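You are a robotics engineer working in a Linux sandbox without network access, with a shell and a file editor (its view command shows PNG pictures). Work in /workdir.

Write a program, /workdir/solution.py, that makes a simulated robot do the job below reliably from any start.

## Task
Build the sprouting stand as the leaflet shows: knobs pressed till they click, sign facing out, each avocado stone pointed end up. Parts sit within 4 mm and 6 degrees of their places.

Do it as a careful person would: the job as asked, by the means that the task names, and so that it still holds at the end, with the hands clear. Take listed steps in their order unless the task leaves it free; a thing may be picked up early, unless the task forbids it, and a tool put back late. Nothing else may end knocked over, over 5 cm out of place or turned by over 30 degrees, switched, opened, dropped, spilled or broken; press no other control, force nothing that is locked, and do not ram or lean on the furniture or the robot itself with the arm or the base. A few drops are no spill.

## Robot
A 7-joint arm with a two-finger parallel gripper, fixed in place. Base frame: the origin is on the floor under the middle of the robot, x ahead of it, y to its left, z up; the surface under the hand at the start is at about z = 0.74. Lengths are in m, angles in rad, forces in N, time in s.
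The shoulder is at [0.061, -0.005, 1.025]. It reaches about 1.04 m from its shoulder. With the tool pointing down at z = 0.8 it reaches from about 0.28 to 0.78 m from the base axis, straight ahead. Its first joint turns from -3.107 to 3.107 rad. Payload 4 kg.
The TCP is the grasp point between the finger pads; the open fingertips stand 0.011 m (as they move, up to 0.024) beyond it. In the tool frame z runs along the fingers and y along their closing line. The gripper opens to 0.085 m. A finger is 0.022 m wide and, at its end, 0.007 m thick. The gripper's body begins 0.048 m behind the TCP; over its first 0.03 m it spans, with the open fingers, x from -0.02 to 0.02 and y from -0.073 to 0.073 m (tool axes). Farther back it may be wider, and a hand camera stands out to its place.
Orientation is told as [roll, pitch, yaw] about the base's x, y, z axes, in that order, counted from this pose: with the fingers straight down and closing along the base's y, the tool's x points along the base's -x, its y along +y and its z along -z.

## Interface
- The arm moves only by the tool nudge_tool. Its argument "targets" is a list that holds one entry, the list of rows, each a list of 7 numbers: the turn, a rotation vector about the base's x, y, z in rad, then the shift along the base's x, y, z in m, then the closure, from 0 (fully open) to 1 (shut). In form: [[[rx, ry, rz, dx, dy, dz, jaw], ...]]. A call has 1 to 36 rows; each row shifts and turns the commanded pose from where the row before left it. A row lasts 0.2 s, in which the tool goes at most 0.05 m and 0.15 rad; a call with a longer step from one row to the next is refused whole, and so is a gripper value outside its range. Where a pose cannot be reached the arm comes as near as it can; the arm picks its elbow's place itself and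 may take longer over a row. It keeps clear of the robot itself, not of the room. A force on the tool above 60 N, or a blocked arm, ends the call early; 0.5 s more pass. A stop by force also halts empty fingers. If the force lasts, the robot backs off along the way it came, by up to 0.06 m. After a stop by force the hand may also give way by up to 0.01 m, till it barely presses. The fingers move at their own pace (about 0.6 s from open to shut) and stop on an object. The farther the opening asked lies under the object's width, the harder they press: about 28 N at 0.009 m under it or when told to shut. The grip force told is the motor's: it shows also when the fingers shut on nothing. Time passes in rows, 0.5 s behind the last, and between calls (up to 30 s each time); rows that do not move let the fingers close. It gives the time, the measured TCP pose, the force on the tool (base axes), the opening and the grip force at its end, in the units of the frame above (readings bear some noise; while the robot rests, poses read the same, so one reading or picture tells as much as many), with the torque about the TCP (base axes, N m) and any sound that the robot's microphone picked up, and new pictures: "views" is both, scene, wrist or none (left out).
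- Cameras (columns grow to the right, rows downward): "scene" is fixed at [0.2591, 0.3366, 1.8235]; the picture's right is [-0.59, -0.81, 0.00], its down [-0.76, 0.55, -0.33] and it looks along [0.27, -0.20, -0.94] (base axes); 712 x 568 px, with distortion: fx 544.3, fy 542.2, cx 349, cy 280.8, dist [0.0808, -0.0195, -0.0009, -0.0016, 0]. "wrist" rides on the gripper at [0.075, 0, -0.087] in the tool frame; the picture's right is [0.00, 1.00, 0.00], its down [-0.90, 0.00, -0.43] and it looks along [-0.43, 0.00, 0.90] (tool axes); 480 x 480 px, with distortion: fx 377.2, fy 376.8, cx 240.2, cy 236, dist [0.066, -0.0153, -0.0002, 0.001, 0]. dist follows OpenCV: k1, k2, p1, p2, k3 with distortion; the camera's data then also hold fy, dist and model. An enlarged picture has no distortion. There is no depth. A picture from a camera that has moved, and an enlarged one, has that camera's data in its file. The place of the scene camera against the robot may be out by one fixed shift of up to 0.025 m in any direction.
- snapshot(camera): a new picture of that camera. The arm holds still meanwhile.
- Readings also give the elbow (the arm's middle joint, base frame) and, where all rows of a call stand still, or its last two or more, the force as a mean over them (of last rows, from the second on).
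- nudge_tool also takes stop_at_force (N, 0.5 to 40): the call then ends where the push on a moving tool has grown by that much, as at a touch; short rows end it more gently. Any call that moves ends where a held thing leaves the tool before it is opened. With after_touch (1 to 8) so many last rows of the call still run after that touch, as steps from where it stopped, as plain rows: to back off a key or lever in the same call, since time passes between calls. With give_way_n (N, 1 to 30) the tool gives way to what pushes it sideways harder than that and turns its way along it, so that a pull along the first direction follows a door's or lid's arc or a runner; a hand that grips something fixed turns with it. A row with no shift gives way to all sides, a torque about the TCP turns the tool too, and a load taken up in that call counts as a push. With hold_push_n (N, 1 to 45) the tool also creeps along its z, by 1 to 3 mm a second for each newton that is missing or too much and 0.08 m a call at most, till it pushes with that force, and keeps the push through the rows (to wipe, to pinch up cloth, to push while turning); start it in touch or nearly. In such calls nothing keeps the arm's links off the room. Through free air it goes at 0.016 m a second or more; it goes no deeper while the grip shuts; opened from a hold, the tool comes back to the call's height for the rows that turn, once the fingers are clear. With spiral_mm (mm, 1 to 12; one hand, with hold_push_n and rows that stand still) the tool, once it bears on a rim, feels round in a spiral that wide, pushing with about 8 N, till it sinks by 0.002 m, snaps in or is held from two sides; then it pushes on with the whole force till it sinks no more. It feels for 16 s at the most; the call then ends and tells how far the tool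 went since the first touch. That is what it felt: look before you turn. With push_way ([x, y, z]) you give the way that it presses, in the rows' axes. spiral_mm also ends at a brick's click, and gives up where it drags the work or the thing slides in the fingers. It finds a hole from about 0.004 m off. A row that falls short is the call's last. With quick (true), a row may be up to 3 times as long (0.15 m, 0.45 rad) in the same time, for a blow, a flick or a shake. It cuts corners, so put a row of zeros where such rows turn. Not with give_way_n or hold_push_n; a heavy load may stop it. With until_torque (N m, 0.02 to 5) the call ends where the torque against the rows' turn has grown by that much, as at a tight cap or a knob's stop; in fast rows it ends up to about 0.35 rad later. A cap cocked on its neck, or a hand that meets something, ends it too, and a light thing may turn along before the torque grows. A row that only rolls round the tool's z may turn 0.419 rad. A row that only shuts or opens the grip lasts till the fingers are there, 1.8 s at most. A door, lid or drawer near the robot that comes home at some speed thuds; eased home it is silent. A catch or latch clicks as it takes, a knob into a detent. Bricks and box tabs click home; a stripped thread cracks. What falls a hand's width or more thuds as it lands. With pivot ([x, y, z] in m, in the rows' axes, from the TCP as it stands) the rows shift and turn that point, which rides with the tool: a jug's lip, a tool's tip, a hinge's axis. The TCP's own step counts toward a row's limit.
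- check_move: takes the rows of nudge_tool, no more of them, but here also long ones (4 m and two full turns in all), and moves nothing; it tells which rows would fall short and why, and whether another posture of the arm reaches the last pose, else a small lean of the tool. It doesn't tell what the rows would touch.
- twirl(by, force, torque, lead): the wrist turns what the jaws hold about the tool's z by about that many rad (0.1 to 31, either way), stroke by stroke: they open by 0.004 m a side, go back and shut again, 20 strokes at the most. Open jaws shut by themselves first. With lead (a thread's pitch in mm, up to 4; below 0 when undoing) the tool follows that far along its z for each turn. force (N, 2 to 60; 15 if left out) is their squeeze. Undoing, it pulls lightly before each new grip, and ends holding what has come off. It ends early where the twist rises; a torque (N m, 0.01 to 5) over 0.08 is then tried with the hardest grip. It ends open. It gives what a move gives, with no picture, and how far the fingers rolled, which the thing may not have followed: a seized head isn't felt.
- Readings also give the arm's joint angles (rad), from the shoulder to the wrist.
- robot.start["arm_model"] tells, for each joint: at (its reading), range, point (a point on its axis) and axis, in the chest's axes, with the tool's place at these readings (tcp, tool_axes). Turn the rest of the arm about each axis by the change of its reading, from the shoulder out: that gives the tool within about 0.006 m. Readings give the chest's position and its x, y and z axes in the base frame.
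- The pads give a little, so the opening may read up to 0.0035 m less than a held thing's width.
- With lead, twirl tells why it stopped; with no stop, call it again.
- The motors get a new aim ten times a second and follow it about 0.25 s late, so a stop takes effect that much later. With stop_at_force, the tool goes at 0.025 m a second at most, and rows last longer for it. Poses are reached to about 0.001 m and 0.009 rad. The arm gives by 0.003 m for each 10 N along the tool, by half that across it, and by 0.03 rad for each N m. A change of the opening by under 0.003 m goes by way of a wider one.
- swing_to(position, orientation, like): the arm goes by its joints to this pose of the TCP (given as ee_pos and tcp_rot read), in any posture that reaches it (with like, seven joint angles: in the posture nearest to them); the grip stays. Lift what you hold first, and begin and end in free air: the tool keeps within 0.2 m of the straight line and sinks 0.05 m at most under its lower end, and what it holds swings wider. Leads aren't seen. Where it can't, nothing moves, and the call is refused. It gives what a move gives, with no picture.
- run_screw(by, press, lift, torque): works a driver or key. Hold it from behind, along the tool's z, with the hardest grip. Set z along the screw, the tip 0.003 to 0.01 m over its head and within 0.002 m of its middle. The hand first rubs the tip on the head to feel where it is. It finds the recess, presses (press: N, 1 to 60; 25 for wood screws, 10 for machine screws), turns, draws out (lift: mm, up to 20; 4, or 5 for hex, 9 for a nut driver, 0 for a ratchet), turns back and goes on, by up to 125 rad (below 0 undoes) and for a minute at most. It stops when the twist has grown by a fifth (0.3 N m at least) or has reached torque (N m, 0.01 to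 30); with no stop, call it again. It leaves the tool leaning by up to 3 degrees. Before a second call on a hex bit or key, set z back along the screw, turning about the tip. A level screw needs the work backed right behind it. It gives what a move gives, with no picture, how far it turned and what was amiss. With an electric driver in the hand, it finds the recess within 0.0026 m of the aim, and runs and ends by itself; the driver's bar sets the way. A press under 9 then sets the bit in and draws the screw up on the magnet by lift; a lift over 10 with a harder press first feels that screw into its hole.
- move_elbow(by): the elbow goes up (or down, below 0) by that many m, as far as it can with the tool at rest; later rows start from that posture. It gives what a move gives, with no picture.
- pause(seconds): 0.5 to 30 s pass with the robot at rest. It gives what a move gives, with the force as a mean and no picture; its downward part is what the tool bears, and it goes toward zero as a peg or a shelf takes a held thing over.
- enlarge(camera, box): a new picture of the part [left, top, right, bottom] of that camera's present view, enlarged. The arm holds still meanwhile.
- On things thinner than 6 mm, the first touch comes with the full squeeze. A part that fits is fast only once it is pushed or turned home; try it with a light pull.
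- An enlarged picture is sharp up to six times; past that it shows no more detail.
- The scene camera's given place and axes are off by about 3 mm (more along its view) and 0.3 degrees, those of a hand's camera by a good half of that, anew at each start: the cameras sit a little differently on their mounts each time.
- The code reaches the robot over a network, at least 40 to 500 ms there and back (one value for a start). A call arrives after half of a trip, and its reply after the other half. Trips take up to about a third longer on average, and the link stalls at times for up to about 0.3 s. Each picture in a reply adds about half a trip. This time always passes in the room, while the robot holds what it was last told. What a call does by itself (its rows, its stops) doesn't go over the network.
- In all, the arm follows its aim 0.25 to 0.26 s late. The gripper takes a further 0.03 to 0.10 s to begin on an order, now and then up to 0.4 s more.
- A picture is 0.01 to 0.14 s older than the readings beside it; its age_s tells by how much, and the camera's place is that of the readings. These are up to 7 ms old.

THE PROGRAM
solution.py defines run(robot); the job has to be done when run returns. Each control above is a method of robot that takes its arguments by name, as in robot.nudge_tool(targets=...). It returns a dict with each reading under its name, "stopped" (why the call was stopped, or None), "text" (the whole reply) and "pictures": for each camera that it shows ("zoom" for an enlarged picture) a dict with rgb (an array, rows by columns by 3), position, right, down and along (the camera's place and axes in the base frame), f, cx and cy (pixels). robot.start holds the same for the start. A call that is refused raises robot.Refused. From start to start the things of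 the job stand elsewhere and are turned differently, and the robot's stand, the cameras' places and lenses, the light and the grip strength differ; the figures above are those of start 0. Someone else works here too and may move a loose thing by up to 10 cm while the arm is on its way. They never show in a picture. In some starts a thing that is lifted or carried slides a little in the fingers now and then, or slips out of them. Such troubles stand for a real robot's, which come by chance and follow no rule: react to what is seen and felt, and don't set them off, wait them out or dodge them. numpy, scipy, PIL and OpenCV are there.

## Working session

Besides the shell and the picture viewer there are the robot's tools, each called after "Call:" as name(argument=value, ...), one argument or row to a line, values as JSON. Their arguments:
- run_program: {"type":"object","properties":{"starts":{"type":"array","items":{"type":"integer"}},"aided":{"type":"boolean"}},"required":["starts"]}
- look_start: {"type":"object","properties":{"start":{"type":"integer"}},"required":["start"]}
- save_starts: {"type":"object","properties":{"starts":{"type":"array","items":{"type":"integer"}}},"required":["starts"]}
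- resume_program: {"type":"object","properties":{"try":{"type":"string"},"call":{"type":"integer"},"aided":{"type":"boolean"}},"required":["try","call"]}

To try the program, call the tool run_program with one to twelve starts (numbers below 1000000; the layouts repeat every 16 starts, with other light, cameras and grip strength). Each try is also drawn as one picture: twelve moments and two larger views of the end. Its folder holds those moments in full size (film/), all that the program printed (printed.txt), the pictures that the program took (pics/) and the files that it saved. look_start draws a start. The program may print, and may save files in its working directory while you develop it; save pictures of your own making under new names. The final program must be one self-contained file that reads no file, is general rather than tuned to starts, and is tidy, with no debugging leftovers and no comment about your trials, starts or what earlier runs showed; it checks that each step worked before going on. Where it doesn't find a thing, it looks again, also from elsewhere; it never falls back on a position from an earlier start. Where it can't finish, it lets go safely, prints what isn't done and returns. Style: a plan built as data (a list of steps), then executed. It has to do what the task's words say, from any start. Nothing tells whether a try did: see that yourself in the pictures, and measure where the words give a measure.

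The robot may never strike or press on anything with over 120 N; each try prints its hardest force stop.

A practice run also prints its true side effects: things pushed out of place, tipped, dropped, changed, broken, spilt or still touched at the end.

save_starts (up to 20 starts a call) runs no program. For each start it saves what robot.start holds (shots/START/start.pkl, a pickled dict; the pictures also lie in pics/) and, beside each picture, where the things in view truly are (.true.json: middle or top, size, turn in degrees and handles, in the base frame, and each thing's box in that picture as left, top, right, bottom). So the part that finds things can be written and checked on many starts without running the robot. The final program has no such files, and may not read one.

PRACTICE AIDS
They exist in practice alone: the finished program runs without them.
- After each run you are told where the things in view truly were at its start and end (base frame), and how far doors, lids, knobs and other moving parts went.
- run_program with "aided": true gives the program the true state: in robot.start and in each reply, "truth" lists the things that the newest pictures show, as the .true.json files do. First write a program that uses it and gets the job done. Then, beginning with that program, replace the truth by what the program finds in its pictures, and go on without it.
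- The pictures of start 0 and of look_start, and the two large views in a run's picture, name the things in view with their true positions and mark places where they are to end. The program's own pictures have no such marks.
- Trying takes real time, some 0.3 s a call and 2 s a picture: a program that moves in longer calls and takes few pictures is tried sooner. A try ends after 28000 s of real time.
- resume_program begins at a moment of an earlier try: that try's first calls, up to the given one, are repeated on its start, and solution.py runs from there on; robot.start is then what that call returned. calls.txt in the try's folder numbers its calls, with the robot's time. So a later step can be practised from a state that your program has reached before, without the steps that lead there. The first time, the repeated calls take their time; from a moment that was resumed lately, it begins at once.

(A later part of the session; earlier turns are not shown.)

```bash
cd /workdir && cat src/g_world.py src/h_grasp.py
```

```text
# ---------------------------------------------------------------- the room

CELL = 5 * MM


def surface(blocks, spacing):
    """Points on the faces of these boxes."""
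    points = []
    for block in blocks:
        axes = [np.linspace(-1, 1, 2 + int(2 * half / spacing)) for half in block.half]
        grid = np.stack(np.meshgrid(*axes), axis=-1).reshape(-1, 3)
        points.append(block.middle + block.half * grid[np.abs(grid).max(axis=1) == 1])
    return np.vstack(points)


@lru_cache(None)
def hand_points(opening):
    fingers = finger_blocks(opening)
    return np.vstack([surface(fingers[:4], 6 * MM), surface(fingers[4:], 13 * MM), surface(HAND_BLOCKS, 20 * MM)])


def disc(radius):
    size = 2 * int(round(radius / CELL)) + 1
    return cv2.getStructuringElement(cv2.MORPH_ELLIPSE, (size, size))


def depths(room):
    """For each voxel of the room, how many voxels away the nearest one is that is not of it."""
    squares = np.full(room.shape, np.inf, np.float32)
    for level, layer in enumerate(room):
        flat = cv2.distanceTransform(np.uint8(layer), cv2.DIST_L2, cv2.DIST_MASK_PRECISE).clip(0, 100) ** 2
        for other, least in enumerate(squares):
            np.minimum(least, flat + (other - level) ** 2, out=least)
    return np.sqrt(squares, out=squares)


def filled(canvas, corners, value):
    """The canvas with the convex hull of these (column, row) corners painted on it."""
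    return cv2.fillConvexPoly(canvas, cv2.convexHull(np.int32(np.round(np.clip(corners, -1e4, 1e4)))), float(value))


class World:
    """The parts that are known, and a height map of all else that stands on the table."""

    def __init__(self):
        self.table, self.area, self.parts = 0.74, WORK_AREA, []
        self.grid = np.stack(np.meshgrid(*(np.arange(*ends, CELL) for ends in WORK_AREA.T), indexing="ij"), axis=-1)
        self.clutter = np.zeros(self.grid.shape[:2], np.float32)
        self.bare = self.gaps = None

    def of(self, kind):
        return [part for part in self.parts if part.kind == kind]

    def but(self, *parts):
        return [part for part in self.parts if part not in parts]

    @property
    def base(self):
        return self.of("base")[0]

    @property
    def seated(self):
        return [part for part in self.parts if part.step]

    def cells(self, points):
        indices = np.clip((points[..., :2] - WORK_AREA[0]) / CELL + 0.5, 0, np.array(self.clutter.shape) - 1)
        return indices[..., 0].astype(int), indices[..., 1].astype(int)

    def around(self, point=UP, reach=np.inf):
        """The cells of the table within this reach of the point."""
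        return ((np.abs(self.grid - point[:2]) < reach) & (self.grid > self.area[0]) & (self.grid < self.area[1])).all(axis=-1)

    def changed(self, views, earlier):
        """The cells over which the pictures show news: no known part, and not what earlier ones from these poses show."""
        news = {view: view.changed_since(old, self.table) & ~self.explained(view, SHAPES) for view, old in zip(views, earlier)}
        shares = [sighted_share(lambda view, cells: news[view][cells], self.at_height(level + 0.008)[:, :, None], news)
                  * (self.footing(0.02) > level) for level in LANDINGS]
        return (cv2.dilate(np.max(shares, axis=0), disc(0.015)) > 0.6) & self.around()

    def footing(self, reach):
        """For each cell, the greatest height at which a part that reaches so far could find something to lie on."""
        firm = [part for part in self.parts if part.step or not part.shape.round]
        return cv2.dilate(self.heights(firm), disc(reach)) + FIXTURE_HEIGHT + 2 * MM

    def at_height(self, height):
        return np.dstack([self.grid, np.full(self.clutter.shape, self.table + height)])

    def heights(self, parts):
        heights = np.zeros_like(self.clutter)
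        for part in sorted(parts, key=lambda part: part.top):
            filled(heights, (part.hull[:, 1::-1] - WORK_AREA[0, ::-1]) / CELL, part.top - self.table)
        return heights

    def explained(self, view, kinds):
        """The pixels that show a known part of these kinds."""
        mask = np.zeros(view.free.shape, bool)
        for part in self.parts:
            if part.kind in kinds and view.shows(apply(part.place, part.shape.inside)).any():
                mask |= view.coloured(part.kind) & (filled(np.zeros(mask.shape), view.project(part.hull), 1) > 0)
        return mask

    def map_clutter(self, views):
        """Carves away all room that the pictures look through; the rest is parts or clutter."""
        low, high = ([ndimage.minimum_filter(view.coloured("table") | self.explained(view, kinds), 5) for view in views]
                     for kinds in ((), ("base", "deck", "rack")))
        standing = self.grid[..., 0] > self.area[0, 0] + 0.015
        heights = np.zeros_like(self.clutter)
        for height in np.arange(CELL, 0.3, CELL):
            points, masks = self.at_height(height - CELL / 2)[standing], low if height < 0.03 else high
            standing[standing] = ~np.any([m[v.cells(v.project(points))] for m, v in zip(masks, views)], axis=0)
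            heights[standing] = height
        self.bare = (heights == 0) & (self.grid[..., 0] > self.area[0, 0] + 0.015)
        tan = cv2.dilate(np.uint8(colour_share("rack", self.at_height(0.012)[:, :, None], views) > 0.45), disc(0.01))
        tan = ndimage.binary_closing(tan, disc(0.02)) & (cv2.dilate(cv2.medianBlur(heights, 5), disc(0.02)) < 0.2)
        heights[tan] = np.minimum(heights[tan], FIXTURE_HEIGHT)
        explained = cv2.dilate(self.heights(self.parts), disc(0.01)) > 0
        heights[explained] = 0
        labels, count = ndimage.label(heights > 0)
        apart = ndimage.distance_transform_edt(~explained) * CELL
        slivers = np.r_[False, ndimage.maximum(apart, labels, np.arange(1, count + 1)) < 0.012][labels]
        self.clutter = heights * ~slivers
        room = np.arange(CELL / 2, 0.36, CELL)[:, None, None] > self.clutter
        self.gaps = ((depths(room) - depths(~room) + ~room - 0.5) * CELL).transpose(1, 2, 0)

    def skyline(self, margin, tallest=np.inf):
        """The height that keeps this margin over the parts, and over all clutter that is no taller than this."""
        heights = np.maximum(self.clutter * (self.clutter <= tallest), self.heights(self.parts))
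        return self.table + margin + cv2.dilate(heights, disc(margin))

    def headroom(self, tool, points, skyline):
        """How far these points, which ride with the tool, stay over the skyline."""
        points = apply(tool, points)
        return (points[:, 2] - skyline[self.cells(points)]).min()

    def floor(self, part, *ignored):
        """The lowest height that fingertips may reach round the part."""
        angles = np.arange(16) * np.pi / 8
        ring = (min(part.shape.size[:2].max(), 0.06) / 2 + 0.005) * np.c_[np.cos(angles), np.sin(angles), 0 * angles]
        levels = np.arange(self.table, part.top, MM / 2)
        points = (part.middle + ring)[:, None] * [1, 1, 0] + levels[:, None] * UP
        taken = np.any([other.distance(points) < 0 for other in self.but(part, *ignored)], axis=0)
        margin = 0.2 * MM if part.kind == "stone" else 2 * MM  # a stone is widest just over the rim of its collar
        return max(self.table + 0.8 * MM, np.median((taken * levels).max(axis=1)) + margin)

    def gap(self, points):
        """How near these points come to the clutter."""
        voxels = (points - [*WORK_AREA[0], self.table + CELL / 2]) / CELL
        return ndimage.map_coordinates(self.gaps, voxels.T, order=1, mode="nearest").min()

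    def crowding(self, points, way_out, ignored):
        """The cost of having these points of the hand there and of getting them there; infinite if they hit."""
        cost = 1.5 * max(0.0, 1 - self.gap(points) / 0.018) ** 2
        for part in self.but(ignored):
            near = points[(np.linalg.norm(points[:, :2] - part.middle[:2], axis=1) < part.shape.radius + 0.012)
                          & (points[:, 2] < part.top + 0.012)]
            if len(near):
                aside = part.distance(near + np.array([0, 0.008, 0.02, 0.04])[:, None, None] * way_out).min()
                cost += np.inf if aside < 0 else max(0.0, 1 - aside / 0.008) ** 2
        return cost

    def free_spots(self, near, ignored):
        """A few places on the table with room to set a part down."""
        room = ndimage.distance_transform_edt(self.bare & (self.heights(self.but(ignored)) == 0)) * CELL
        merit = (np.minimum(room, 0.09) - 0.06 * np.linalg.norm(self.grid - near[:2], axis=-1)
                 - 0.5 * np.maximum(np.abs(np.linalg.norm(self.grid, axis=-1) - 0.56) - 0.07, 0)
                 - (room < min(ignored.shape.radius + 0.01, 0.07)))
        spots = []
        for _ in range(3):
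            spots.append(np.r_[self.grid[np.unravel_index(merit.argmax(), merit.shape)], self.table])
            merit[np.linalg.norm(self.grid - spots[-1][:2], axis=-1) < 0.1] -= 0.5
        return spots


# ---------------------------------------------------------------- choosing grasps

@dataclass(frozen=True)
class Grip:
    """Pads this far apart, between two heights at this x of the part (all in mm), closing along its y as turned
    about its z and tipped about its x (degrees). With roll, the hand is tipped against the faces that it pinches.
    The fingers stay over the part's shoulder."""
    width: float
    heights: tuple
    turn: float = 0.0
    tip: float = 0.0
    roll: float = 0.0
    x: float = 0.0
    shoulder: float = -np.inf
    cost: float = 0.0

    @property
    def centre(self):
        return np.array([self.x, 0, np.mean(self.heights)]) * MM

    def axes(self, lean):
        return turn([(self.tip + self.roll) * DEG, 0, 0]) @ tool_axes(self.turn * DEG, lean)

    def contacts(self):
        """For each pad, the line that it should cover, from the grip's centre."""
        lines = [[(0, side * self.width / 2, z - np.mean(self.heights)) for z in np.linspace(*self.heights, 7)]
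                 for side in (-1, 1)]
        return np.array(lines) @ (turn([self.tip * DEG, 0, 0]) @ about_z(self.turn * DEG)).T * MM

    def opening(self, spare):
        return min((self.width + spare) * MM, FULL_OPENING)


def slantwise(kind):
    """Grips for a part that is nearly a ball, closing along any line through its middle or just beside it."""
    shape = SHAPES[kind]
    middle = shape.middle[2] / MM
    return [Grip(np.ptp(shape.hull @ turn([tip * DEG, 0, 0])[:, 1]) / MM - 1, (middle - 1, middle + 1), tip=tip, x=x,
                 cost=1 + abs(x) / 8) for tip in range(-60, 91, 30) for x in (0, -5, 5)]


GRIPS = {
    "board": [Grip(55.8, (50, 68)), Grip(9.8, (50, 68), 90, cost=0.5)],
    "sign": [Grip(80, (40, 56), turn) for turn in (90, 270)] + [Grip(4, (40, 56), turn, cost=0.7) for turn in (0, 180)],
    "deck": [Grip(58, (2, 6), roll=roll, x=x, cost=(roll / 18) ** 2 + (x / 60) ** 2)
             for roll in (0, -8, 8, -16, 16) for x in (0, -36, 36, -72, 72)],
    "knob": [Grip(22, (8, 15))],
    "beaker": [Grip(44, (72, 88))],
    "collar": [Grip(54, (10, 20))],
    "stone": [Grip(38, (17, 22))],
}
RESCUE_GRIPS = {  # good enough to take a fallen part to a free place
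    "board": [Grip(55.8, (z, z + 16), cost=0.5) for z in (4, 27)] + [Grip(7.8, (79, 87), shoulder=72, cost=1)],
    "sign": [Grip(80, (z, z + 16), turn, cost=0.5) for z in (2, 21) for turn in (90, 270)]
    + [Grip(58, (27.5, 30.5), tip=tip, x=x) for tip in (-90, 90) for x in (0, -26, 26)],
    "beaker": [Grip(44, (z, z + 16), cost=0.5) for z in (8, 38)],
    "knob": slantwise("knob"),
    "stone": slantwise("stone"),
}
SPARE_BEFORE, SPARE_AFTER, SQUEEZE = 16, 8, -12
LEANS = np.array([0, *(side * angle for angle in (5, 10, 15, 20, *range(26, 180, 6)) for side in (-1, 1))]) * DEG
HAND_CORNERS = np.vstack([block.corners() for block in HAND_BLOCKS])
WORST_COST, REGRASP_COST = 12.0, 1.0
STONE_PIVOT = 19 * MM * UP


@dataclass
class Move:
    """A part, to be held with the tool at hold (in the part's frame) and taken from start to goal."""
    cost: float
    part: Part = None
    grip: Grip = None
    hold: np.ndarray = None
    start: np.ndarray = None
    goal: np.ndarray = None


def alike(kind, place):
    """All places that look the same as this one."""
    count = 24 if SHAPES[kind].round else 1 if kind == "sign" else 2
    return [place @ pose(rotation=about_z(2 * np.pi * n / count)) for n in range(count)]


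def way_out(tool):
    """Up, as nearly as the pads allow."""
    return unit(UP - tool[2, 1] * tool[:3, 1])


@lru_cache(None)
def best_hold(kind, grip, lean, *floors):
    """The hold that covers the grip best with the fingertips over the floors, and its cost.

    A floor is its normal in the tool's axes and how far the grip's centre is above it.
    """
    axes = grip.axes(lean)
    tips = np.mgrid[-16:17:2, 0:1, -10:24:0.5].reshape(3, -1).T * MM
    corners = tips[:, None] + np.array(list(product((-11, 11), (-grip.width / 2 - 7, grip.width / 2 + 7), [0]))) * MM
    inward = tips[:, None, None] - grip.contacts() @ axes
    depth = np.minimum(inward[..., 2], PAD_HALF_WIDTH - np.abs(inward[..., 0]))
    cover = np.sqrt(np.clip(depth / (6 * MM), 0, 1)).mean(axis=2).min(axis=1)
    costs = 2 * (1 - cover) + 10 * np.abs(tips[:, 0]) + 3 * np.abs(tips[:, 2])
    costs[depth.max(axis=2).min(axis=1) < 0.5 * MM] = np.inf
    for floor in (*floors, (*axes[2], grip.centre[2] - grip.shoulder * MM)):
        costs[(corners @ floor[:3]).min(axis=1) + floor[3] < 0] = np.inf
    hold = pose(grip.centre + axes @ (tips[costs.argmin()] - UP * fingertip(grip.opening(-1))), axes)
    palm = apply(hold, surface(HAND_BLOCKS, 10 * MM))
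    return (costs.min() + grip.cost if SHAPES[kind].distance(palm).min() > 4 * MM else np.inf), hold


@lru_cache(None)
def rough_holds(*grips):
    """For each grip and lean, about where the tool is in the part's frame."""
    return np.array([[pose(grip.centre - 0.008 * axes[:, 2], axes) for axes in map(grip.axes, LEANS)] for grip in grips])


class Station:
    """A place of a part, and the cost of each way to hold it there. A way indexes grips, leans and places alike.

    At first the costs reckon with the arm alone; the hold and the room round the hand are added when they matter.
    """

    def __init__(self, planner, part, place, grips, spare):
        self.planner, self.part, self.grips, self.spare = planner, part, grips, spare
        self.places = np.array(alike(part.kind, place))
        self.level = planner.world.floor(Part(part.kind, place), part)
        self.holds = rough_holds(*grips)
        self.strains = np.float32([planner.awkwardness(self.places @ holds[:, None]) for holds in self.holds])
        self.costs = self.strains + np.float32([grip.cost / 2 for grip in grips])[:, None, None]
        self.refined = np.zeros(self.costs.shape, bool)

    def floor(self, way):
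        place = self.places[way[2]]
        normal = (place @ self.holds[way[:2]])[2, :3]
        return (*normal.round(3), round(apply(place, self.grips[way[0]].centre)[2] - self.level, 4))

    def cost(self, way, hold):
        opening = self.grips[way[0]].opening(self.spare)
        return self.strains[way] + self.planner.crowding(self.places[way[2]] @ hold, opening, self.part)

    def refine(self, way):
        """Works out this station's share of the cost in full; returns whether that was still to do."""
        if self.refined[way]:
            return False
        extra, hold = best_hold(self.part.kind, self.grips[way[0]], LEANS[way[1]], self.floor(way))
        self.costs[way] = extra / 2 + self.cost(way, hold) if extra < np.inf else np.inf
        self.refined[way] = True
        return True

    def carry_to(self, goal, bound):
        """The cheapest single move from here to the other station, if there is one below the bound."""
        best, shared = Move(bound), min(len(self.grips), len(goal.grips))
        least = self.costs[:shared].min(axis=2) + goal.costs[:shared].min(axis=2)
        while least.min() < min(best.cost, WORST_COST):
            index = np.unravel_index(least.argmin(), least.shape)
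            pick, put = ((*index, station.costs[index].argmin()) for station in (self, goal))
            if self.refine(pick) or goal.refine(put):
                least[index] = self.costs[index].min() + goal.costs[index].min()
                continue
            least[index], grip = np.inf, self.grips[index[0]]
            cost, hold = best_hold(self.part.kind, grip, LEANS[index[1]], self.floor(pick), goal.floor(put))
            cost += self.cost(pick, hold) + goal.cost(put, hold)
            if cost < min(best.cost, WORST_COST):
                best = Move(cost, self.part, grip, hold, self.places[pick[2]], goal.places[put[2]])
        return best

    def way_to(self, goal, rests, moves, bound):
        """The first of at most so many moves to the other station by way of rests, with the cost of them all."""
        best = self.carry_to(goal, bound)
        for rest in rests() if moves > 1 and best.cost > 3 else ():
            first = self.carry_to(rest, best.cost - REGRASP_COST)
            if first.part:
                later = rest.way_to(goal, rests, moves - 1, best.cost - REGRASP_COST - first.cost)
                if later.part:
                    best = replace(first, cost=first.cost + REGRASP_COST + later.cost)
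        return best


class Planner:
    """Finds how to take a part to its seat: in one move, or by way of rests."""

    def __init__(self, arm, world):
        self.arm, self.world = arm, world
        self.failed_grasps = []

    def awkwardness(self, tools):
        """The cost of having the arm at a pose, or at each of an array of poses."""
        dip, roll, lean = (np.clip(-tools[..., 2, axis], -1, 1) for axis in range(3))
        dip, roll, lean = np.arcsin(np.maximum(dip, 0)), np.arcsin(np.abs(roll)), np.arccos(lean)
        over_table = (tools[..., 2, :3] @ HAND_CORNERS.T).min(axis=-1) + tools[..., 2, 3] - self.world.table
        cost = (1.2 * lean ** 2 + 0.4 * lean + 6 * roll ** 2 + 3 * dip ** 4 + np.maximum(0, 1 - over_table / 0.025) ** 2
                + self.arm.strain(tools) + self.arm.strain(pose(0.08 * UP) @ tools))
        return np.where((lean < 70 * DEG) & (roll < 40 * DEG) & (dip < 45 * DEG) & (over_table > 0.005), cost, np.inf)

    def crowding(self, tool, opening, part):
        """The cost of what is near the hand at this pose, or seems to be because a grasp like it has failed."""
        marks = np.array([[0, -0.03, 0], [0, 0.03, 0], [0, 0, -0.04]])
        apart = [min(np.abs(apply(old, marks * [1, side, 1]) - apply(tool, marks)).max() for side in (-1, 1))
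                 for old in self.failed_grasps]
        return (self.world.crowding(apply(tool, hand_points(opening)), way_out(tool), part)
                + 2 * np.exp(-(np.array(apart) / 0.015) ** 2).sum())

    def rests(self, part, seat):
        """Places in which the part would stay put: on the table or, for a stone, aslant in its collar."""
        shape = part.shape
        for tilt, yaw in product((30, 55), range(0, 360, 45)) if part.kind == "stone" else ():
            yield seat @ pose(STONE_PIVOT, about_z(yaw * DEG) @ about_y(tilt * DEG)) @ pose(-STONE_PIVOT)
        flat = {"sign": [turn([side * np.pi / 2, 0, 0]) for side in (-1, 1)], "deck": [np.eye(3)]}.get(
            part.kind, [np.eye(3), LYING.get(part.kind, [None])[-1]])
        for spot, rotation in product(self.world.free_spots(part.middle, part), flat):
            count = 1 if shape.round and rotation[2, 2] == 1 else 4 if rotation[2, 2] == 1 else 6
            for yaw in np.arange(count) * (np.pi if rotation[2, 2] == 1 else 2 * np.pi) / count:
                place = pose(spot - about_z(yaw) @ rotation @ shape.middle, about_z(yaw) @ rotation)
                yield raised(place, self.world.table - apply(place, shape.hull)[:, 2].min())

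    def stations(self, part, seat):
        """Where the part is, where it is to go, and a function that gives the rests that it may stop at."""
        grips = GRIPS[part.kind] + RESCUE_GRIPS.get(part.kind, [])

        @lru_cache(None)
        def rests():
            return [Station(self, part, place, GRIPS[part.kind] if length((place - seat)[:3, 3]) < 0.03 else grips,
                            SPARE_BEFORE) for place in self.rests(part, seat)]

        return (Station(self, part, part.place, grips, SPARE_BEFORE),
                Station(self, part, seat, GRIPS[part.kind], SPARE_AFTER), rests)

    def to_seat(self, parts, seat):
        """The first move toward having one of the parts in the seat; it has no part if there is none."""
        best, stations = Move(2 * WORST_COST), [self.stations(part, seat) for part in parts]
        for moves, (start, goal, rests) in product((1, 2, 3), stations):
            if moves < 3 or not best.part:
                best = min(best, start.way_to(goal, rests, moves, best.cost), key=lambda move: move.cost)
        return best
```

```bash
cd /workdir && cat src/i_pilot.py src/k_build.py
```

```text
# ---------------------------------------------------------------- getting about

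HAND_MARGIN, LOAD_MARGIN = 0.035, 0.02
DETOURS = [(0, 0), *product((-0.06, -0.1, -0.15, -0.2), (0, 0.025, -0.025))]


class Pilot:
    """Takes the hand and its load, a part whose place is in the tool's frame, over all that is on the table."""

    def __init__(self, arm, world):
        self.arm, self.world = arm, world
        self.load = None

    def body(self):
        points = [hand_points(round(self.arm.opening, 3))[::3], HAND_CORNERS]
        if self.load:
            points += [self.load.hull, apply(self.load.place, self.load.shape.skin)]
        return np.vstack(points)

    def skyline(self):
        return self.world.skyline(LOAD_MARGIN if self.load else HAND_MARGIN)

    def travel(self, goal):
        for _ in range(3):
            self.head_for(goal)
            if np.abs(apply(self.arm.tool, HAND_CORNERS) - apply(goal, HAND_CORNERS)).max() < 0.025:
                return
        raise Trouble("the arm did not get there")

    def head_for(self, goal):
        """Goes toward the goal as far as the arm follows."""
        arm, path, step = self.arm, self.course(goal), 0.035 if self.load else 0.048
        if path[0][2, 3] > arm.aim[2, 3] + 0.005:
            arm.glide(path[0], step=step)
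        if path[-1][2, 3] > goal[2, 3] + 0.005:
            arm.glide(*path[1:], step=step)
            arm.glide(goal, step=0.025)
        else:
            arm.glide(*path[1:-1], goal, step=step)

    def course(self, goal):
        """Poses from over here to over the goal. A load is drawn back and taken round tall things, if it can be."""
        arm, world, body = self.arm, self.world, self.body()
        for tallest in (0.1, 0.15, 0.2) if self.load else ():
            skyline = world.skyline(LOAD_MARGIN, tallest)
            for via in (shifted(arm.aim, [*detour, 0]) for detour in DETOURS):
                path = self.clearing([arm.aim, *arm.route(arm.aim, via)[:-1], via, *arm.route(via, goal)], skyline)
                gaps = np.array([world.gap(apply(tool, body)) for tool in path])
                gone = np.array([length((tool - arm.aim)[:2, 3]) for tool in path])
                if (gaps > np.minimum(0.9 * LOAD_MARGIN, gaps[0] + 0.2 * gone - CELL)).all() and arm.strain(via) < np.inf:
                    return path
        return self.clearing([arm.aim, *arm.route(arm.aim, goal)], self.skyline())

    def clearing(self, path, skyline):
        """The path, raised where it has to be to clear the skyline. A load is carried low."""
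        levels, body = np.array([tool[2, 3] for tool in path]), self.body()
        needs = levels - [self.world.headroom(tool, body, skyline) for tool in path]
        least = np.r_[levels[0], np.full(len(path) - 2, levels.min()), levels[-1]] if self.load else levels
        least = np.maximum(least, ndimage.maximum_filter1d(needs, 3))
        least = np.minimum(np.maximum.accumulate(least), np.maximum.accumulate(least[::-1])[::-1])
        order = np.arange(len(path))
        heights = (least - 0.035 * np.abs(order[:, None] - order)).max(axis=1)
        return [self.arm.within_reach(raised(tool, rise)) for tool, rise in zip(path, heights - levels)]


# ---------------------------------------------------------------- the job

@dataclass(frozen=True)
class Step:
    """A part of this kind goes to the seat (mm in the base's frame), entry mm deep into or onto another."""
    name: str
    kind: str
    seat: tuple
    entry: float
    onto: str


ENDS, HOLES = {"left": -120, "right": 120}, {"middle": 0, "left": -72, "right": 72}
PLAN = [
    *(Step(f"{side} end board", "board", (x, 8, 12), 18, "base") for side, x in ENDS.items()),
    Step("sign", "sign", (0, -41.4, 12), 18, "base"),
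    Step("deck", "deck", (0, 8, 82), 20, "board"),
    *(Step(f"{side} knob", "knob", (x, 8, 90), 12, "board") for side, x in ENDS.items()),
    *(Step(f"{side} beaker", "beaker", (x, 8, 30), 60, "deck") for side, x in HOLES.items()),
    *(Step(f"{side} collar", "collar", (x, 8, 114), 8, "beaker") for side, x in HOLES.items()),
    *(Step(f"{side} stone", "stone", (x, 8, 118), 14, "collar") for side, x in HOLES.items()),
]
MOST_OFF, MOST_TILT = 4 * MM, 6 * DEG
SELF_CENTRING = ("knob", "collar", "stone")
PUSHES = {"board": (6, 12), "sign": (6, 12), "deck": (6,), "knob": (6, 12, 20), "beaker": (6,), "collar": (6,), "stone": (3,)}
MOST_ATTEMPTS = 9
FEELERS = [(0, 0), (0, 0), (1.5, 0), (-1.5, 0), (0, 1.5), (0, -1.5)]


class Builder:
    def __init__(self, robot):
        self.robot = robot
        self.arm, self.world = Arm(robot), World()
        self.pilot, self.planner = Pilot(self.arm, self.world), Planner(self.arm, self.world)
        self.eyes = Eyes(robot, self.arm, self.world, self.pilot)
        self.attempts = dict.fromkeys([*PLAN, None], 0)
        self.move = None

    def seat(self, step):
        return self.world.base.place @ pose(np.array(step.seat) * MM)

    def sits(self, part, step):
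        """Whether the part is in this step's seat: well within the tolerances or, after several attempts, within them."""
        share = 0.83 if self.attempts[step] < 4 else 1
        seat = Part(step.kind, self.seat(step))
        twist = min(length(turn_of(place[:3, :3].T @ part.place[:3, :3])) for place in alike(step.kind, seat.place))
        return (length(part.middle - seat.middle) < (1.25 if step.kind in SELF_CENTRING else share) * MOST_OFF
                and (angle_between(part.axis, UP) if part.shape.round else twist) < share * MOST_TILT)

    def open_steps(self):
        return [step for step in PLAN if not any(part.step is step for part in self.world.parts)]

    def execute(self):
        """Works on the first open step till none is left and a last look agrees."""
        self.eyes.get_bearings()
        in_doubt = False
        while True:
            step = next(iter(self.open_steps()), None)
            self.attempts[step] += 2 if self.eyes.at_a_loss else 1
            if self.attempts[step] > MOST_ATTEMPTS:
                raise Trouble("too many attempts")
            try:
                if in_doubt:
                    self.take_stock()
                    step, in_doubt = next(iter(self.open_steps()), None), False
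                if step:
                    self.work_on(step)
                elif self.look_over_stand():
                    return
            except (Trouble, self.robot.Refused) as trouble:
                print(f"{step.name if step else 'last look'}: {trouble}")
                in_doubt = True

    def take_stock(self):
        """Frees the hand and finds all parts anew; a lost one may be in a seat, or part of the way in."""
        self.free_hand()
        self.eyes.survey([Part(step.kind, raised(self.seat(step), share * step.entry * MM))
                          for step in PLAN for share in (0, 0.5, 1)])

    def work_on(self, step):
        seat = Part(step.kind, self.seat(step))
        loose = [part for part in self.world.of(step.kind) if not part.step]
        loose = [part for part in loose if overlap(part, seat)] or loose
        if self.eyes.missing(step.kind):
            raise Trouble(f"a {step.kind} is nowhere to be seen")
        part, clicks = loose[0], self.arm.clicks
        if not self.sits(part, step):
            self.move = self.planner.to_seat(loose, seat.place)
            part = self.move.part
            if part is None:
                self.world.parts = self.world.but(*loose)
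                raise Trouble("found no way to take hold of it")
            if not self.pick_up(self.move):
                return
            clicks = self.arm.clicks
            if not overlap(Part(step.kind, self.move.goal), seat):
                return self.rest(part)
            self.insert(step, inverse(self.world.base.place) @ self.move.goal)
        if step.kind == "knob" and self.arm.clicks == clicks:
            self.press(part)
        self.inspect(part, step)

    def hover(self, tool, part):
        """The pose over this grasp of the part from which the camera has it in view and the fingers are clear of it."""
        tips = apply(tool, [0, 0, fingertip(self.arm.opening)])[2] - PAD_HALF_WIDTH * abs(tool[2, 0])
        return self.arm.within_reach(shifted(tool, way_out(tool) * max(part.top + 0.025 - tips, 0.05)))

    def pick_up(self, move):
        """Grasps the part and lifts it; False if it turns out to have moved, so that the move needs planning anew."""
        arm, part = self.arm, move.part
        planned, spin = Part(part.kind, part.place), inverse(part.place) @ move.start
        arm.jaw = 1 - move.grip.opening(SPARE_BEFORE) / FULL_OPENING
        self.pilot.travel(self.hover(move.start @ move.hold, part))
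        self.eyes.confirm(part)
        if np.abs(part.hull - planned.hull).max() > 8 * MM:
            self.eyes.find_anew(part, plain=part.kind != "stone")  # which may have toppled
            return False
        move.start = part.place @ spin
        grasp = move.start @ move.hold
        over = self.hover(grasp, part)
        near = shifted(over, -0.018 * way_out(grasp))
        arm.go(near, step=0.02, rest=1)
        arm.trim(near, 0.7 * MM)
        self.world.parts.remove(part)
        self.planner.failed_grasps.append(grasp)  # till the lift has proved it
        if not self.close_on(grasp, move.grip):
            arm.set_opening(move.grip.opening(SPARE_BEFORE))
            arm.go(over, step=0.02)
            raise Trouble(f"the fingers did not get hold of the {part.kind}")
        arm.holding = arm.opening
        self.pilot.load = Part(part.kind, shifted(inverse(move.hold), apply(inverse(arm.tool), grasp[:3, 3]) * [1, 0, 1]))
        arm.go(raised(grasp, 0.025), step=0.012)
        self.planner.failed_grasps.pop()
        return True

    def close_on(self, grasp, grip):
        """Feels its way down to the grasp and squeezes; returns whether the fingers hold something of the grip's width."""
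        arm = self.arm
        if not arm.move(grasp, step=0.005, stop_at_force=5):
            arm.trim(grasp, 0.8 * MM)
        elif length(arm.tool[:3, 3] - grasp[:3, 3]) > 3 * MM:
            return False
        else:
            arm.go(shifted(arm.tool, 0.7 * MM * way_out(grasp)))
        arm.set_opening(grip.opening(SQUEEZE))
        return max(grip.width - 5, 1.5) < arm.opening / MM < grip.width + 3

    def aim_at(self, step, goal, view):
        """The goal, shifted to suit how the parts that are to hold this one sit in their own play."""
        shifts, held = [], Part(step.kind, view.tool @ self.pilot.load.place)
        for part in self.world.of(step.onto):
            if part.step and length((part.middle - goal[:3, 3])[:2]) < max(part.shape.size[0], held.shape.size[0]) / 2:
                part.place = fit(part, [view], freedom((1, 1, 0), (0, 0, 0.3)), [*self.world.but(part), held],
                                 (3, 2, 1.5)).place
                shifts.append((part.place - self.seat(part.step))[:3, 3] * [1, 1, 0])
        return shifted(goal, np.mean(shifts, axis=0)) if shifts else goal

    def line_up(self, step, goal_on_base):
        """Measures the stand and the load, and follows the stand if need be; returns the tool's pose at the seat."""
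        for _ in range(2):
            if abs(self.arm.opening - self.arm.holding) > 2.2 * MM:
                raise Trouble("it has worked loose in the fingers")
            view = self.eyes.confirm(self.world.base)
            put = self.aim_at(step, self.world.base.place @ goal_on_base, view) @ inverse(self.pilot.load.place)
            over = raised(put, step.entry * MM + 0.02)
            if length((over - self.arm.aim)[:3, 3]) < 0.02:
                break
            self.pilot.travel(over)
        return put

    def insert(self, step, goal_on_base):
        """Takes the load to its seat, lowers it till it bears there, and lets go."""
        arm, load, entry = self.arm, self.pilot.load, step.entry * MM
        self.pilot.travel(raised(self.world.base.place @ goal_on_base @ inverse(load.place), entry + 0.02))
        for feeler in FEELERS:
            put = self.line_up(step, goal_on_base)
            put = shifted(put, about_z(heading(put)) @ [*feeler, 0] * MM)
            over, ready, clicks = raised(put, entry + 0.02), raised(put, entry + 0.004), arm.clicks
            arm.go(ready, step=0.005, rest=1, stop_at_force=6)
            arm.trim(ready)
            for push in PUSHES[step.kind]:
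                arm.move(raised(put, -0.012), step=0.0005 * min(push, 6), stop_at_force=push)
                short = arm.tool[2, 3] - put[2, 3]
                if arm.clicks > clicks if step.kind == "knob" else short < 2.5 * MM:
                    break
                if short > entry - 1.5 * MM and push > 6:
                    break
            if short < (3 * MM if step.kind == "deck" else 0.55 * entry):
                if step.kind == "beaker":  # its hole is too wide to centre it
                    arm.trim(raised(put, short))
                return self.let_go(raised(arm.tool @ load.place, -short))
            arm.go(over, step=0.015, rest=2)
        raise Trouble("it does not go in")

    def set_down(self, goal):
        """Puts the load on the table, or back where it came from."""
        arm, load = self.arm, self.pilot.load
        self.pilot.travel(raised(goal @ inverse(load.place), 0.035))
        self.eyes.measure_load(self.eyes.snap())
        put = goal @ inverse(load.place)
        arm.go(raised(put, 0.025), step=0.012, rest=1)
        arm.trim(raised(put, 0.025))
        arm.move(raised(put, -0.006), step=0.0025, stop_at_force=3)
        self.let_go(raised(arm.tool @ load.place, put[2, 3] - arm.tool[2, 3]))

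    def rest(self, part):
        """Sets the load down on its way to the seat; a round part is looked for again, as it may roll."""
        self.set_down(self.move.goal)
        if part.shape.round:
            self.eyes.find_anew(part, plain=False)

    def let_go(self, place):
        arm, move = self.arm, self.move
        move.part.place = place
        self.world.parts.append(move.part)
        arm.holding = self.pilot.load = None
        arm.set_opening(move.grip.opening(SPARE_AFTER))
        arm.go(self.hover(arm.tool, move.part), step=0.02, rest=2)

    def press(self, knob):
        """Presses on the knob with the shut fingers till it clicks or goes no further."""
        arm, clicks = self.arm, self.arm.clicks
        tips = apply(knob.place, [0, 0, knob.shape.size[2]])
        tools = [pose(tips - fingertip(0) * axes[:, 2], axes) for axes in
                 (tool_axes(yaw * DEG, lean * DEG) for yaw in range(0, 360, 15) for lean in (-20, -10, 0, 10, 20))]
        tool = min(tools, key=lambda tool: self.planner.awkwardness(tool) + self.planner.crowding(tool, 0, knob))
        self.pilot.travel(raised(tool, 0.03))
        arm.set_opening(0)
        for push in (12, 25):
            arm.move(raised(tool, -0.015), step=0.003, stop_at_force=push)
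            if arm.clicks > clicks:
                break
        arm.go(raised(tool, 0.05), step=0.02)
        arm.set_opening(0.05, rest=2)

    def inspect(self, part, step):
        """Measures a part that should be seated, and counts its step as done if it is."""
        eyes, others = self.eyes, self.world.but(part)
        views = (eyes.measure_axis(part) if part.kind == "stone" else
                 list(eyes.look_around(part, 2, (45, 55), 0.24)) if part.kind == "sign" else []) or [eyes.snap()]
        motions = freedom((2, 2, 2), (0, 0, 0)) if part.kind == "stone" else freedom((2, 2, 1), (0.5, 0.5, 1))
        fits = [fit(part, views, motions, others)]
        if support(fits[0], views, others) < 0.7 * SURE[part.kind]:
            to_seat = Part(step.kind, self.seat(step)).middle - part.middle
            fits += [fit(Part(part.kind, shifted(part.place, to_seat + np.array([x, y, 0]) * MM)), views, motions, others)
                     for x, y in FEELERS[1:]]
        part.place = max(fits, key=lambda fitted: support(fitted, views, others)).place
        if support(part, views, others) < (1 if part.kind == "stone" else 0.5) * SURE[part.kind]:
            self.world.parts.remove(part)
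            raise Trouble(f"the {part.kind} is not in its seat")
        if part.kind == "sign":
            eyes.read_sign(part, views)
        part.step = step if self.sits(part, step) else None

    def look_over_stand(self):
        """A last look at what lies on top; returns whether all is in its place."""
        views = list(self.eyes.look_around(self.world.of("deck")[0], 3, (45, 55), 0.3))
        self.eyes.review(views)
        for stone in self.world.of("stone"):
            if not self.sits(fit(stone, views, freedom((2, 2, 2), (8, 8, 0)), self.world.but(stone)), stone.step):
                self.inspect(stone, stone.step)
        return not self.open_steps()

    def free_hand(self):
        """Puts back what the hand still holds, and rises clear of everything."""
        arm = self.arm
        if arm.holding:
            self.set_down(self.move.start)
        self.pilot.load = None
        arm.aim = arm.tool.copy()
        arm.move(arm.within_reach(raised(arm.tool, np.clip(self.world.table + 0.25 - arm.tool[2, 3], 0.005, 0.15))), step=0.025)
        arm.set_opening(FULL_OPENING)


def run(robot):
    builder = Builder(robot)
    try:
        builder.execute()
    except Exception as trouble:  # whatever the cause, the hand must still let go safely
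        print(f"Giving up: {trouble}")
    try:
        builder.free_hand()
    except (Trouble, robot.Refused) as trouble:
        print(f"Could not clear the hand: {trouble}")
    undone = [step.name for step in builder.open_steps()]
    print("Not done: " + ", ".join(undone) if undone else "The stand is built.")
```

```bash
cd /workdir && cat src/j_eyes.py
```

```text
# ---------------------------------------------------------------- looking

KIT = {"base": 1, "deck": 1, "rack": 1, "sign": 1, "board": 2, "collar": 3, "stone": 3, "knob": 2, "beaker": 3}
SURE = {"base": 0.38, "deck": 0.38, "rack": 0.4, "sign": 0.3, "board": 0.37, "collar": 0.3, "stone": 0.33,
        "knob": 0.38, "beaker": 0.27}
ROUNDS = [  # rings of (the TCP's distance from the shoulder's axis, twist of the hand, bearings)
    [(0.347, 0, (-30, -5, 20, 45, 70)), (0.657, 0, (66, 50, 34, 18, 2, -14))],
    [(0.61, 50, (-22, -4, 14, 32, 50)), (0.47, -50, (78, 56, 34, 12, -10))],
]
SURVEY_LEVEL = 1.076
RACK_SLOTS = [("sign", -50.1, -90), ("board", 1.7, 0), ("board", 51.7, 0)]


def turned_over(place):
    """The four ways in which the sign can fill this place."""
    middle = SHAPES["sign"].middle
    flips = [np.diag(signs) for signs in ((1.0, 1, 1), (-1.0, -1, 1), (1.0, -1, -1), (-1.0, 1, -1))]
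    return [place @ pose(middle - flip @ middle, flip) for flip in flips]


def lettering(sign, views, others):
    """How much chalk the pictures show where this sign has its word: 1 plenty, -1 none, 0 not in sight."""
    band = apply(sign.place, np.mgrid[-30:31:1.0, -2.1:-2, 40:48:1.0].reshape(3, -1).T * MM)
    board = apply(sign.place, np.mgrid[-36:37:4.0, -2.1:-2, 20:56:4.0].reshape(3, -1).T * MM)
    total = weight = 0.0
    for view in views:
        facing = unit(sign.middle - view.eye[:3, 3]) @ sign.place[:3, 1]
        seen = [points[unhidden(points, view, others)] for points in (band, board)]
        if facing > 0.25 and min(len(seen[0]) / len(band), len(seen[1]) / len(board)) > 0.3:
            chalk, ground = (view.logs()[view.cells(view.project(points))][:, 2] for points in seen)
            total += facing * np.clip((chalk.mean() - np.percentile(ground, 20) - 0.25) / 0.15, -1, 1)
            weight += facing
    return total / (weight + 0.1)


def in_line(part, other, eye):
    """Whether the two parts may overlap as this eye sees them."""
    rays = part.middle - eye[:3, 3], other.middle - eye[:3, 3]
    return angle_between(*rays) < part.shape.radius / length(rays[0]) + other.shape.radius / length(rays[1])


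def right_way_round(part, views, others):
    """A round part, or the same turned end for end. A beaker's ends differ only by the rings of its foot."""
    def evidence(way):
        if part.kind != "beaker":
            return support(way, views, others)
        return max(support(Part("beaker's foot", shifted(way.place, way.axis * shift * MM)), views, others)
                   for shift in np.arange(-4, 4.5, 0.5))

    return max(part, fit(part.moved(np.r_[0, 0, 0, np.pi * part.place[:3, 0]]), views, LOOSE, others), key=evidence)


def at_right_hole(deck, views, others):
    """The deck, or the same some holes further on: as they are all alike, it fits fairly well there too."""
    def evidence(way):
        return support(way, views, others) * colour_match(way, views, others) + 0.02 * (way is deck)

    return max(deck, *(fit(Part("deck", deck.place @ pose([x * MM, 0, 0])), views, LOOSE, others, (7, 5, 3, 2, 1.5))
                       for x in (-144, -72, 72, 144)), key=evidence)


class Eyes:
    """Keeps the world up to date with what the wrist camera shows."""

    def __init__(self, robot, arm, world, pilot):
        self.robot, self.arm, self.world, self.pilot = robot, arm, world, pilot
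        self.camera = Camera()
        self.first_views, self.first_places, self.open_ground = [], None, None
        self.mirages = []
        self.at_a_loss = True

    def snap(self):
        return View(self.camera, self.robot.snapshot(camera="wrist")["pictures"]["wrist"], self.arm.tool, self.arm.opening)

    def close_up(self, part, view):
        """An enlarged picture of the part, from where this view was taken."""
        pixels = view.project(part.hull)
        middle, half = (pixels.min(axis=0) + pixels.max(axis=0)) / 2, 0.6 * np.ptp(pixels, axis=0).max()
        box = np.clip([*(middle - half), *(middle + half)], 0, len(view.free))
        picture = self.robot.enlarge(camera="wrist", box=box.round().astype(int).tolist())["pictures"]["zoom"]
        return View(self.camera, picture, view.tool, self.arm.opening)

    def look_over_table(self, rings):
        arm, views = self.arm, []
        poses = [pose([arm.shoulder[0], 0, SURVEY_LEVEL] + about_z(bearing * DEG) @ [radius, 0, 0],
                      tool_axes((180 + bearing + twist) * DEG, 34 * DEG))
                 for radius, twist, bearings in rings for bearing in bearings]
        arm.jaw = 0.0
        if self.world.gaps is not None:
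            self.pilot.travel(poses[0])
        for tool in poses:
            if arm.swing(tool):
                break
        for tool in poses:
            arm.glide(*arm.route(arm.aim, tool))
            views.append(self.snap())
        return views

    def look_around(self, part, count, slants=(30, 45), distance=0.27):
        """Yields pictures of the part from well-spread directions."""
        def likeness(a, b):
            return 2.5 * (a[2] @ b[2]) ** 2 + a[2] @ b[2] + 3 * np.exp(-(angle_between(a[1][:3, 2], b[1][:3, 2]) / 0.5) ** 2)

        options, body, skyline = [], self.pilot.body(), self.pilot.skyline()
        for yaw, slant, side in product(range(0, 360, 15), slants, (-1, 1)):
            axes = tool_axes(yaw * DEG, (17 + side * slant) * DEG)
            sight = axes @ self.camera.mount[:3, :3] @ unit([0, -0.15, 1])
            for away in distance + np.array([0, 0.07, 0.14]):
                tool = pose(part.middle - away * sight - axes @ self.camera.mount[:3, 3], axes)
                if np.isfinite(self.arm.strain(tool)) and self.world.headroom(tool, body, skyline) > 0:
                    eye, others = tool @ self.camera.mount, self.world.but(part)
                    seen = in_sight(apply(part.place, part.shape.inside), eye, others)
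                    merged = any(other.kind == part.kind == "stone" and in_line(part, other, eye) for other in others)
                    facing = sight @ part.place[:3, 1] if part.kind == "sign" else 0
                    cost = self.arm.strain(tool) + 8 * away - 3 * seen.mean() + 3 * merged - 2 * facing
                    options.append((cost, tool, unit(sight[:2])))
                    break
        taken = []
        for _ in range(count if options else 0):
            taken.append(min(options, key=lambda option: option[0] + sum(likeness(option, old) for old in taken)
                             + 0.02 * len(self.arm.sweep(self.arm.aim, option[1]))))
            self.pilot.travel(taken[-1][1])
            yield self.snap()

    def measure_axis(self, stone):
        """Finds the stone's axis where the planes cross that enlarged pictures show it in; returns the plain pictures."""
        others, views, planes = self.world.but(stone), [], 0.02 * np.eye(3)
        for view in self.look_around(stone, 2, (55, 65), 0.22):
            sight = unit(stone.middle - view.eye[:3, 3])
            side = unit(np.cross(sight, stone.axis))
            motions = freedom((2, 2, 2), (4, 0, 10), np.c_[side, np.cross(sight, side), sight])
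            fitted = fit(stone, [view], motions, others, (8, 5, 3, 2, 1.5))
            fitted = fit(fitted, [self.close_up(fitted, view)], motions, others, (8, 6, 4, 3, 2))
            normal = np.cross(sight, fitted.axis)
            planes += np.outer(normal, normal)
            views.append(view)
        stone.place = stone.moved(np.r_[0, 0, 0, turn_of(aligning(stone.axis, np.linalg.solve(planes, stone.axis)))]).place
        return views

    def get_bearings(self):
        """Finds the base, calibrates the camera on it, and finds the other parts as they are laid out."""
        world = self.world
        for count in (1, 1, 2, 2):
            views = [view for rings in ROUNDS[:count] for view in self.look_over_table(rings)]
            self.camera.balance(views)
            world.area = table_area(views, world.table)
            world.parts = [base for _, base in search("base", views, world, [], 0, world.around())[:1]]
            world.map_clutter(views)
            close = list(self.look_around(world.base, 5, (10, 30), 0.2)) if world.parts else []
            if close and self.calibrate_on_base(views, close):
                self.find_all(views + close, world.around(), True, [])
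                self.first_views = [view.shed() for view in views]
                self.first_places = world.heights(world.parts) > 0
                self.open_ground = cv2.erode(world.clutter, disc(0.01)) < 0.03
                return
        raise Trouble("did not find the base")

    def calibrate_on_base(self, views, close):
        """Returns whether the base, the one way round or the other, fits the survey and each close picture."""
        trials = []
        for place in alike("base", self.world.base.place):
            self.camera.mount = NOMINAL_MOUNT
            base = calibrate(self.camera, Part("base", place), views + close)
            shares = [support(base, group, unseen=0.3) for group in (views, *([view] for view in close))]
            trials.append((np.mean(shares), min(shares), base, self.camera.mount))
        _, least, base, mount = max(trials, key=lambda trial: trial[0])
        good = least > 0.55 * SURE["base"]
        self.camera.mount = mount if good else NOMINAL_MOUNT
        if good:
            self.world.parts, self.world.table = [base], base.place[2, 3]
        return good

    def survey(self, hints):
        """Checks the known parts, and finds the others where the table has changed or else anywhere."""
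        world, views = self.world, self.look_over_table(ROUNDS[0])
        self.review(views)
        likely = world.changed(views, self.first_views) & self.open_ground | self.first_places
        self.find_all(views, world.around() if self.at_a_loss else likely, False, hints)

    def find_all(self, views, where, as_laid_out, hints):
        """Finds the missing parts, if need be from more sides, and maps the clutter. Hints are parts that may be there."""
        self.mirages = []
        for rings in (None, *ROUNDS[1:]):
            views = views + (self.look_over_table(rings) if rings else [])
            self.world.map_clutter(views)
            for kind in KIT:
                self.find(kind, views, where, as_laid_out, hints)
            self.at_a_loss = any(self.missing(kind) for kind in KIT if kind != "rack")
            if not self.at_a_loss:
                break
        self.world.map_clutter(views)

    def review(self, views):
        """Forgets the parts that are no longer where they were."""
        world = self.world
        self.relocate(world.base, views)
        for part in world.but(world.base):
            others = world.but(part)
            if part.step:
                there = part.kind not in ("collar", "stone") or colour_match(part, views, others) > 0.25
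            else:
                part.place = fit(part, views, ON_TABLE, others).place
                there = support(part, views, others, unseen=1) > 0.75 * SURE[part.kind]
            if not there:
                world.parts.remove(part)

    def in_rack(self):
        """The parts that the rack's slots may hold."""
        return [Part(kind, rack.place @ pose(np.array([x, 0, 5]) * MM, about_z(yaw * DEG)))
                for rack in self.world.of("rack") for kind, x, yaw in RACK_SLOTS]

    def missing(self, kind):
        return KIT[kind] - len(self.world.of(kind))

    def find(self, kind, views, where, as_laid_out, hints):
        """Adds the missing parts of this kind; doubtful ones only after a closer look."""
        world, found = self.world, []
        for hint in (*hints, *self.in_rack()) if self.missing(kind) else ():
            if hint.kind == kind:
                hint = fit(hint, views, ON_TABLE if as_laid_out else LOOSE, world.parts)
                found.append((support(hint, views, world.parts) + 0.03, hint))
        for tier in range(1 if kind == "rack" else 3):
            if not self.missing(kind):
                return
            found += search(kind, views, world, world.parts, tier, where)
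            plain, looks = as_laid_out and tier == 0, KIT[kind] + 2
            for share, part in sorted(found, key=lambda result: -result[0]):
                if not (self.missing(kind) and looks) or share < (0.5 if plain or tier == 2 else 1.1) * SURE[kind]:
                    break
                if any(overlap(part, other) for other in world.parts + [m for s, m in self.mirages if share < s + 0.08]):
                    continue
                if kind == "rack" or plain and kind not in ("sign", "deck") and share > SURE[kind]:
                    world.parts.append(part)
                elif not self.examine(part, plain):
                    self.mirages.append((share, part))
                    looks -= 1

    def examine(self, guess, plain):
        """Looks closely at a guess and adds the part that is there; returns whether there is one."""
        world, kind = self.world, guess.kind
        views = list(self.look_around(guess, 2 if plain else 3))
        fitted = fit(guess, views, ON_TABLE if plain and kind != "deck" else LOOSE, world.parts)
        found = [(max(belief(fitted, views, world.parts), support(fitted, views, world.parts) - 0.04), fitted)]
        for tier in range(0 if plain and found[0][0] > SURE[kind] else 3):
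            found += [(share - 0.02 * tier, part) for share, part in
                      search(kind, views, world, world.parts, tier, world.around(guess.middle, 0.035))]
        share, part = max(found, key=lambda result: result[0])
        if part.shape.round and not plain:
            part = right_way_round(part, views, world.parts)
        if kind == "deck":
            part = at_right_hole(part, views, world.parts)
            share = max(share, belief(part, views, world.parts))
        if share > SURE[kind]:
            world.parts.append(part)
            if kind == "sign":
                self.read_sign(part, views)
        return share > SURE[kind]

    def find_anew(self, part, plain):
        """Replaces what is known of the part by what a close look shows there."""
        self.world.parts.remove(part)
        if not self.examine(part, plain):
            raise Trouble(f"lost sight of the {part.kind}")

    def read_sign(self, sign, views):
        """Turns the sign's frame to where the pictures show its lettering; returns how clearly they do."""
        others = self.world.but(sign)
        readings = [(lettering(Part("sign", place), views, others), place) for place in turned_over(sign.place)]
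        reading, sign.place = max(readings, key=lambda option: option[0] + 0.1 * option[1][2, 2])
        return reading

    def relocate(self, part, views, held=()):
        """Fits a loose part, or the base with all that is seated on it; returns whether the pictures bear it out."""
        world, kind = self.world, part.kind
        riders = world.seated if kind == "base" else []
        motions = freedom((5, 5, 2), (2, 2, 4)) if kind == "deck" else UPRIGHT if kind == "stone" else ON_TABLE
        if any(load.kind == "deck" for load in held):  # it hides all that shows how far the base has slid lengthwise
            motions = freedom((0.2, 6, 0), (0, 0, 5), part.place[:3, :3])
        others = [*world.but(part, *riders), *held]

        def weigh(guess, reaches=(8, 5, 3, 2, 1.5)):
            fitted = fit(guess, views, motions, others, reaches, carried(riders, part, guess))
            hue = 1 if kind == "base" else min(1, 0.6 + colour_match(fitted, views, others))
            return hue * support(fitted, views, others, riders=carried(riders, part, fitted)), fitted

        share, best = weigh(part)
        upright = part.axis[2] > 0.9
        if share < SURE[kind]:
            shifts = np.array([(0, 0, 0), (2, 0, 0), (-2, 0, 0), (0, 2, 0), (0, -2, 0)])
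            if part.shape.round and not upright:
                rolled = np.outer(range(-36, 37, 6), unit(np.cross(part.axis, UP)))
                shifts = (shifts + rolled[:, None]).reshape(-1, 3)
            rivals = [weigh(Part(kind, shifted(part.place, shift * MM)), (4, 3, 2, 1.5)) for shift in shifts]
            share, best = max((share, best), *rivals, key=lambda result: result[0])
        if share < SURE[kind] and upright and (kind != "base" or len(views) > 1):
            reach = 0.13 if share < 0.7 * SURE[kind] else min(part.shape.radius, 0.13)
            for _, guess in search(kind, views, world, others, 0, world.around(part.middle, reach))[:2]:
                ways = [guess.place @ pose(rotation=about_z(yaw)) for yaw in (0, np.pi)]
                rival = weigh(Part(kind, max(ways, key=lambda place: place[:3, 0] @ part.place[:3, 0])))
                if rival[0] > max(share + 0.1, 0.8 * SURE[kind]):
                    share, best = rival
        if share > 0.7 * SURE[kind]:
            for rider, moved in zip(riders, carried(riders, part, best)):
                rider.place = moved.place
            part.place = (at_right_hole(best, views, others) if kind == "deck" else best).place
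        return share > 0.7 * SURE[kind]

    def confirm(self, part):
        """Measures the part from where the hand is, or else from higher up; returns the picture."""
        for rise in (0, 0.08, 0.1):
            if rise:
                self.arm.go(self.arm.within_reach(raised(self.arm.aim, rise)), rest=2)
            view = self.snap()
            if self.relocate(part, [view], self.measure_load(view)):
                return view
        raise Trouble(f"the {part.kind} is not where it was")

    def measure_load(self, view):
        """Finds how the load lies between the pads; returns it, if there is one, as a part in the room."""
        load = self.pilot.load
        if load is None:
            return []
        before, closing, up = Part(load.kind, view.tool @ load.place), view.tool[:3, 1], way_out(view.tool)
        axes = np.c_[np.cross(closing, up), closing, up]
        roll, twist = {"board": (0, 1.0), "sign": (0, 0.7), "deck": (1.5, 0.2)}.get(load.kind, (0, 0))
        firm = freedom((0.5, 0.3, 0.7), (roll, 0.2, twist), axes)
        fits = [fit(before, [view], firm, (), (4, 3, 2))]

        def merit(part):
            return support(part, [view]) + 0.08 * (part is fits[0])

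        for way, slides in ((axes[:, 0], (0,)), (up, (-4, 0, 4)), (view.tool[:3, 2], (-12, -8, -4, 4, 8, 12))):
            fits += [fit(Part(load.kind, shifted(before.place, way * slide * MM)), [view],
                         np.c_[firm, np.r_[way * 3 * MM, 0, 0, 0]], (), (8, 5, 3, 2)) for slide in slides]
        doubtful = max(map(merit, fits)) < SURE[load.kind] + 0.08
        pads = pose([0, 0, fingertip(self.arm.opening) - 0.008])
        for pitch in (-4, 0, 4) if load.kind == "deck" else range(-15, 16, 5) if doubtful else ():
            pivoted = view.tool @ pads @ pose(rotation=about_y(pitch * DEG)) @ inverse(pads) @ load.place
            fits.append(fit(Part(load.kind, pivoted), [view], freedom((1, 0.3, 3), (roll, 2, twist), axes), (), (10, 6, 4, 2.5)))
        held = max(fits, key=merit)
        held = held if merit(held) > 0.85 * SURE[load.kind] else before
        load.place = inverse(view.tool) @ held.place
        return [held]
```

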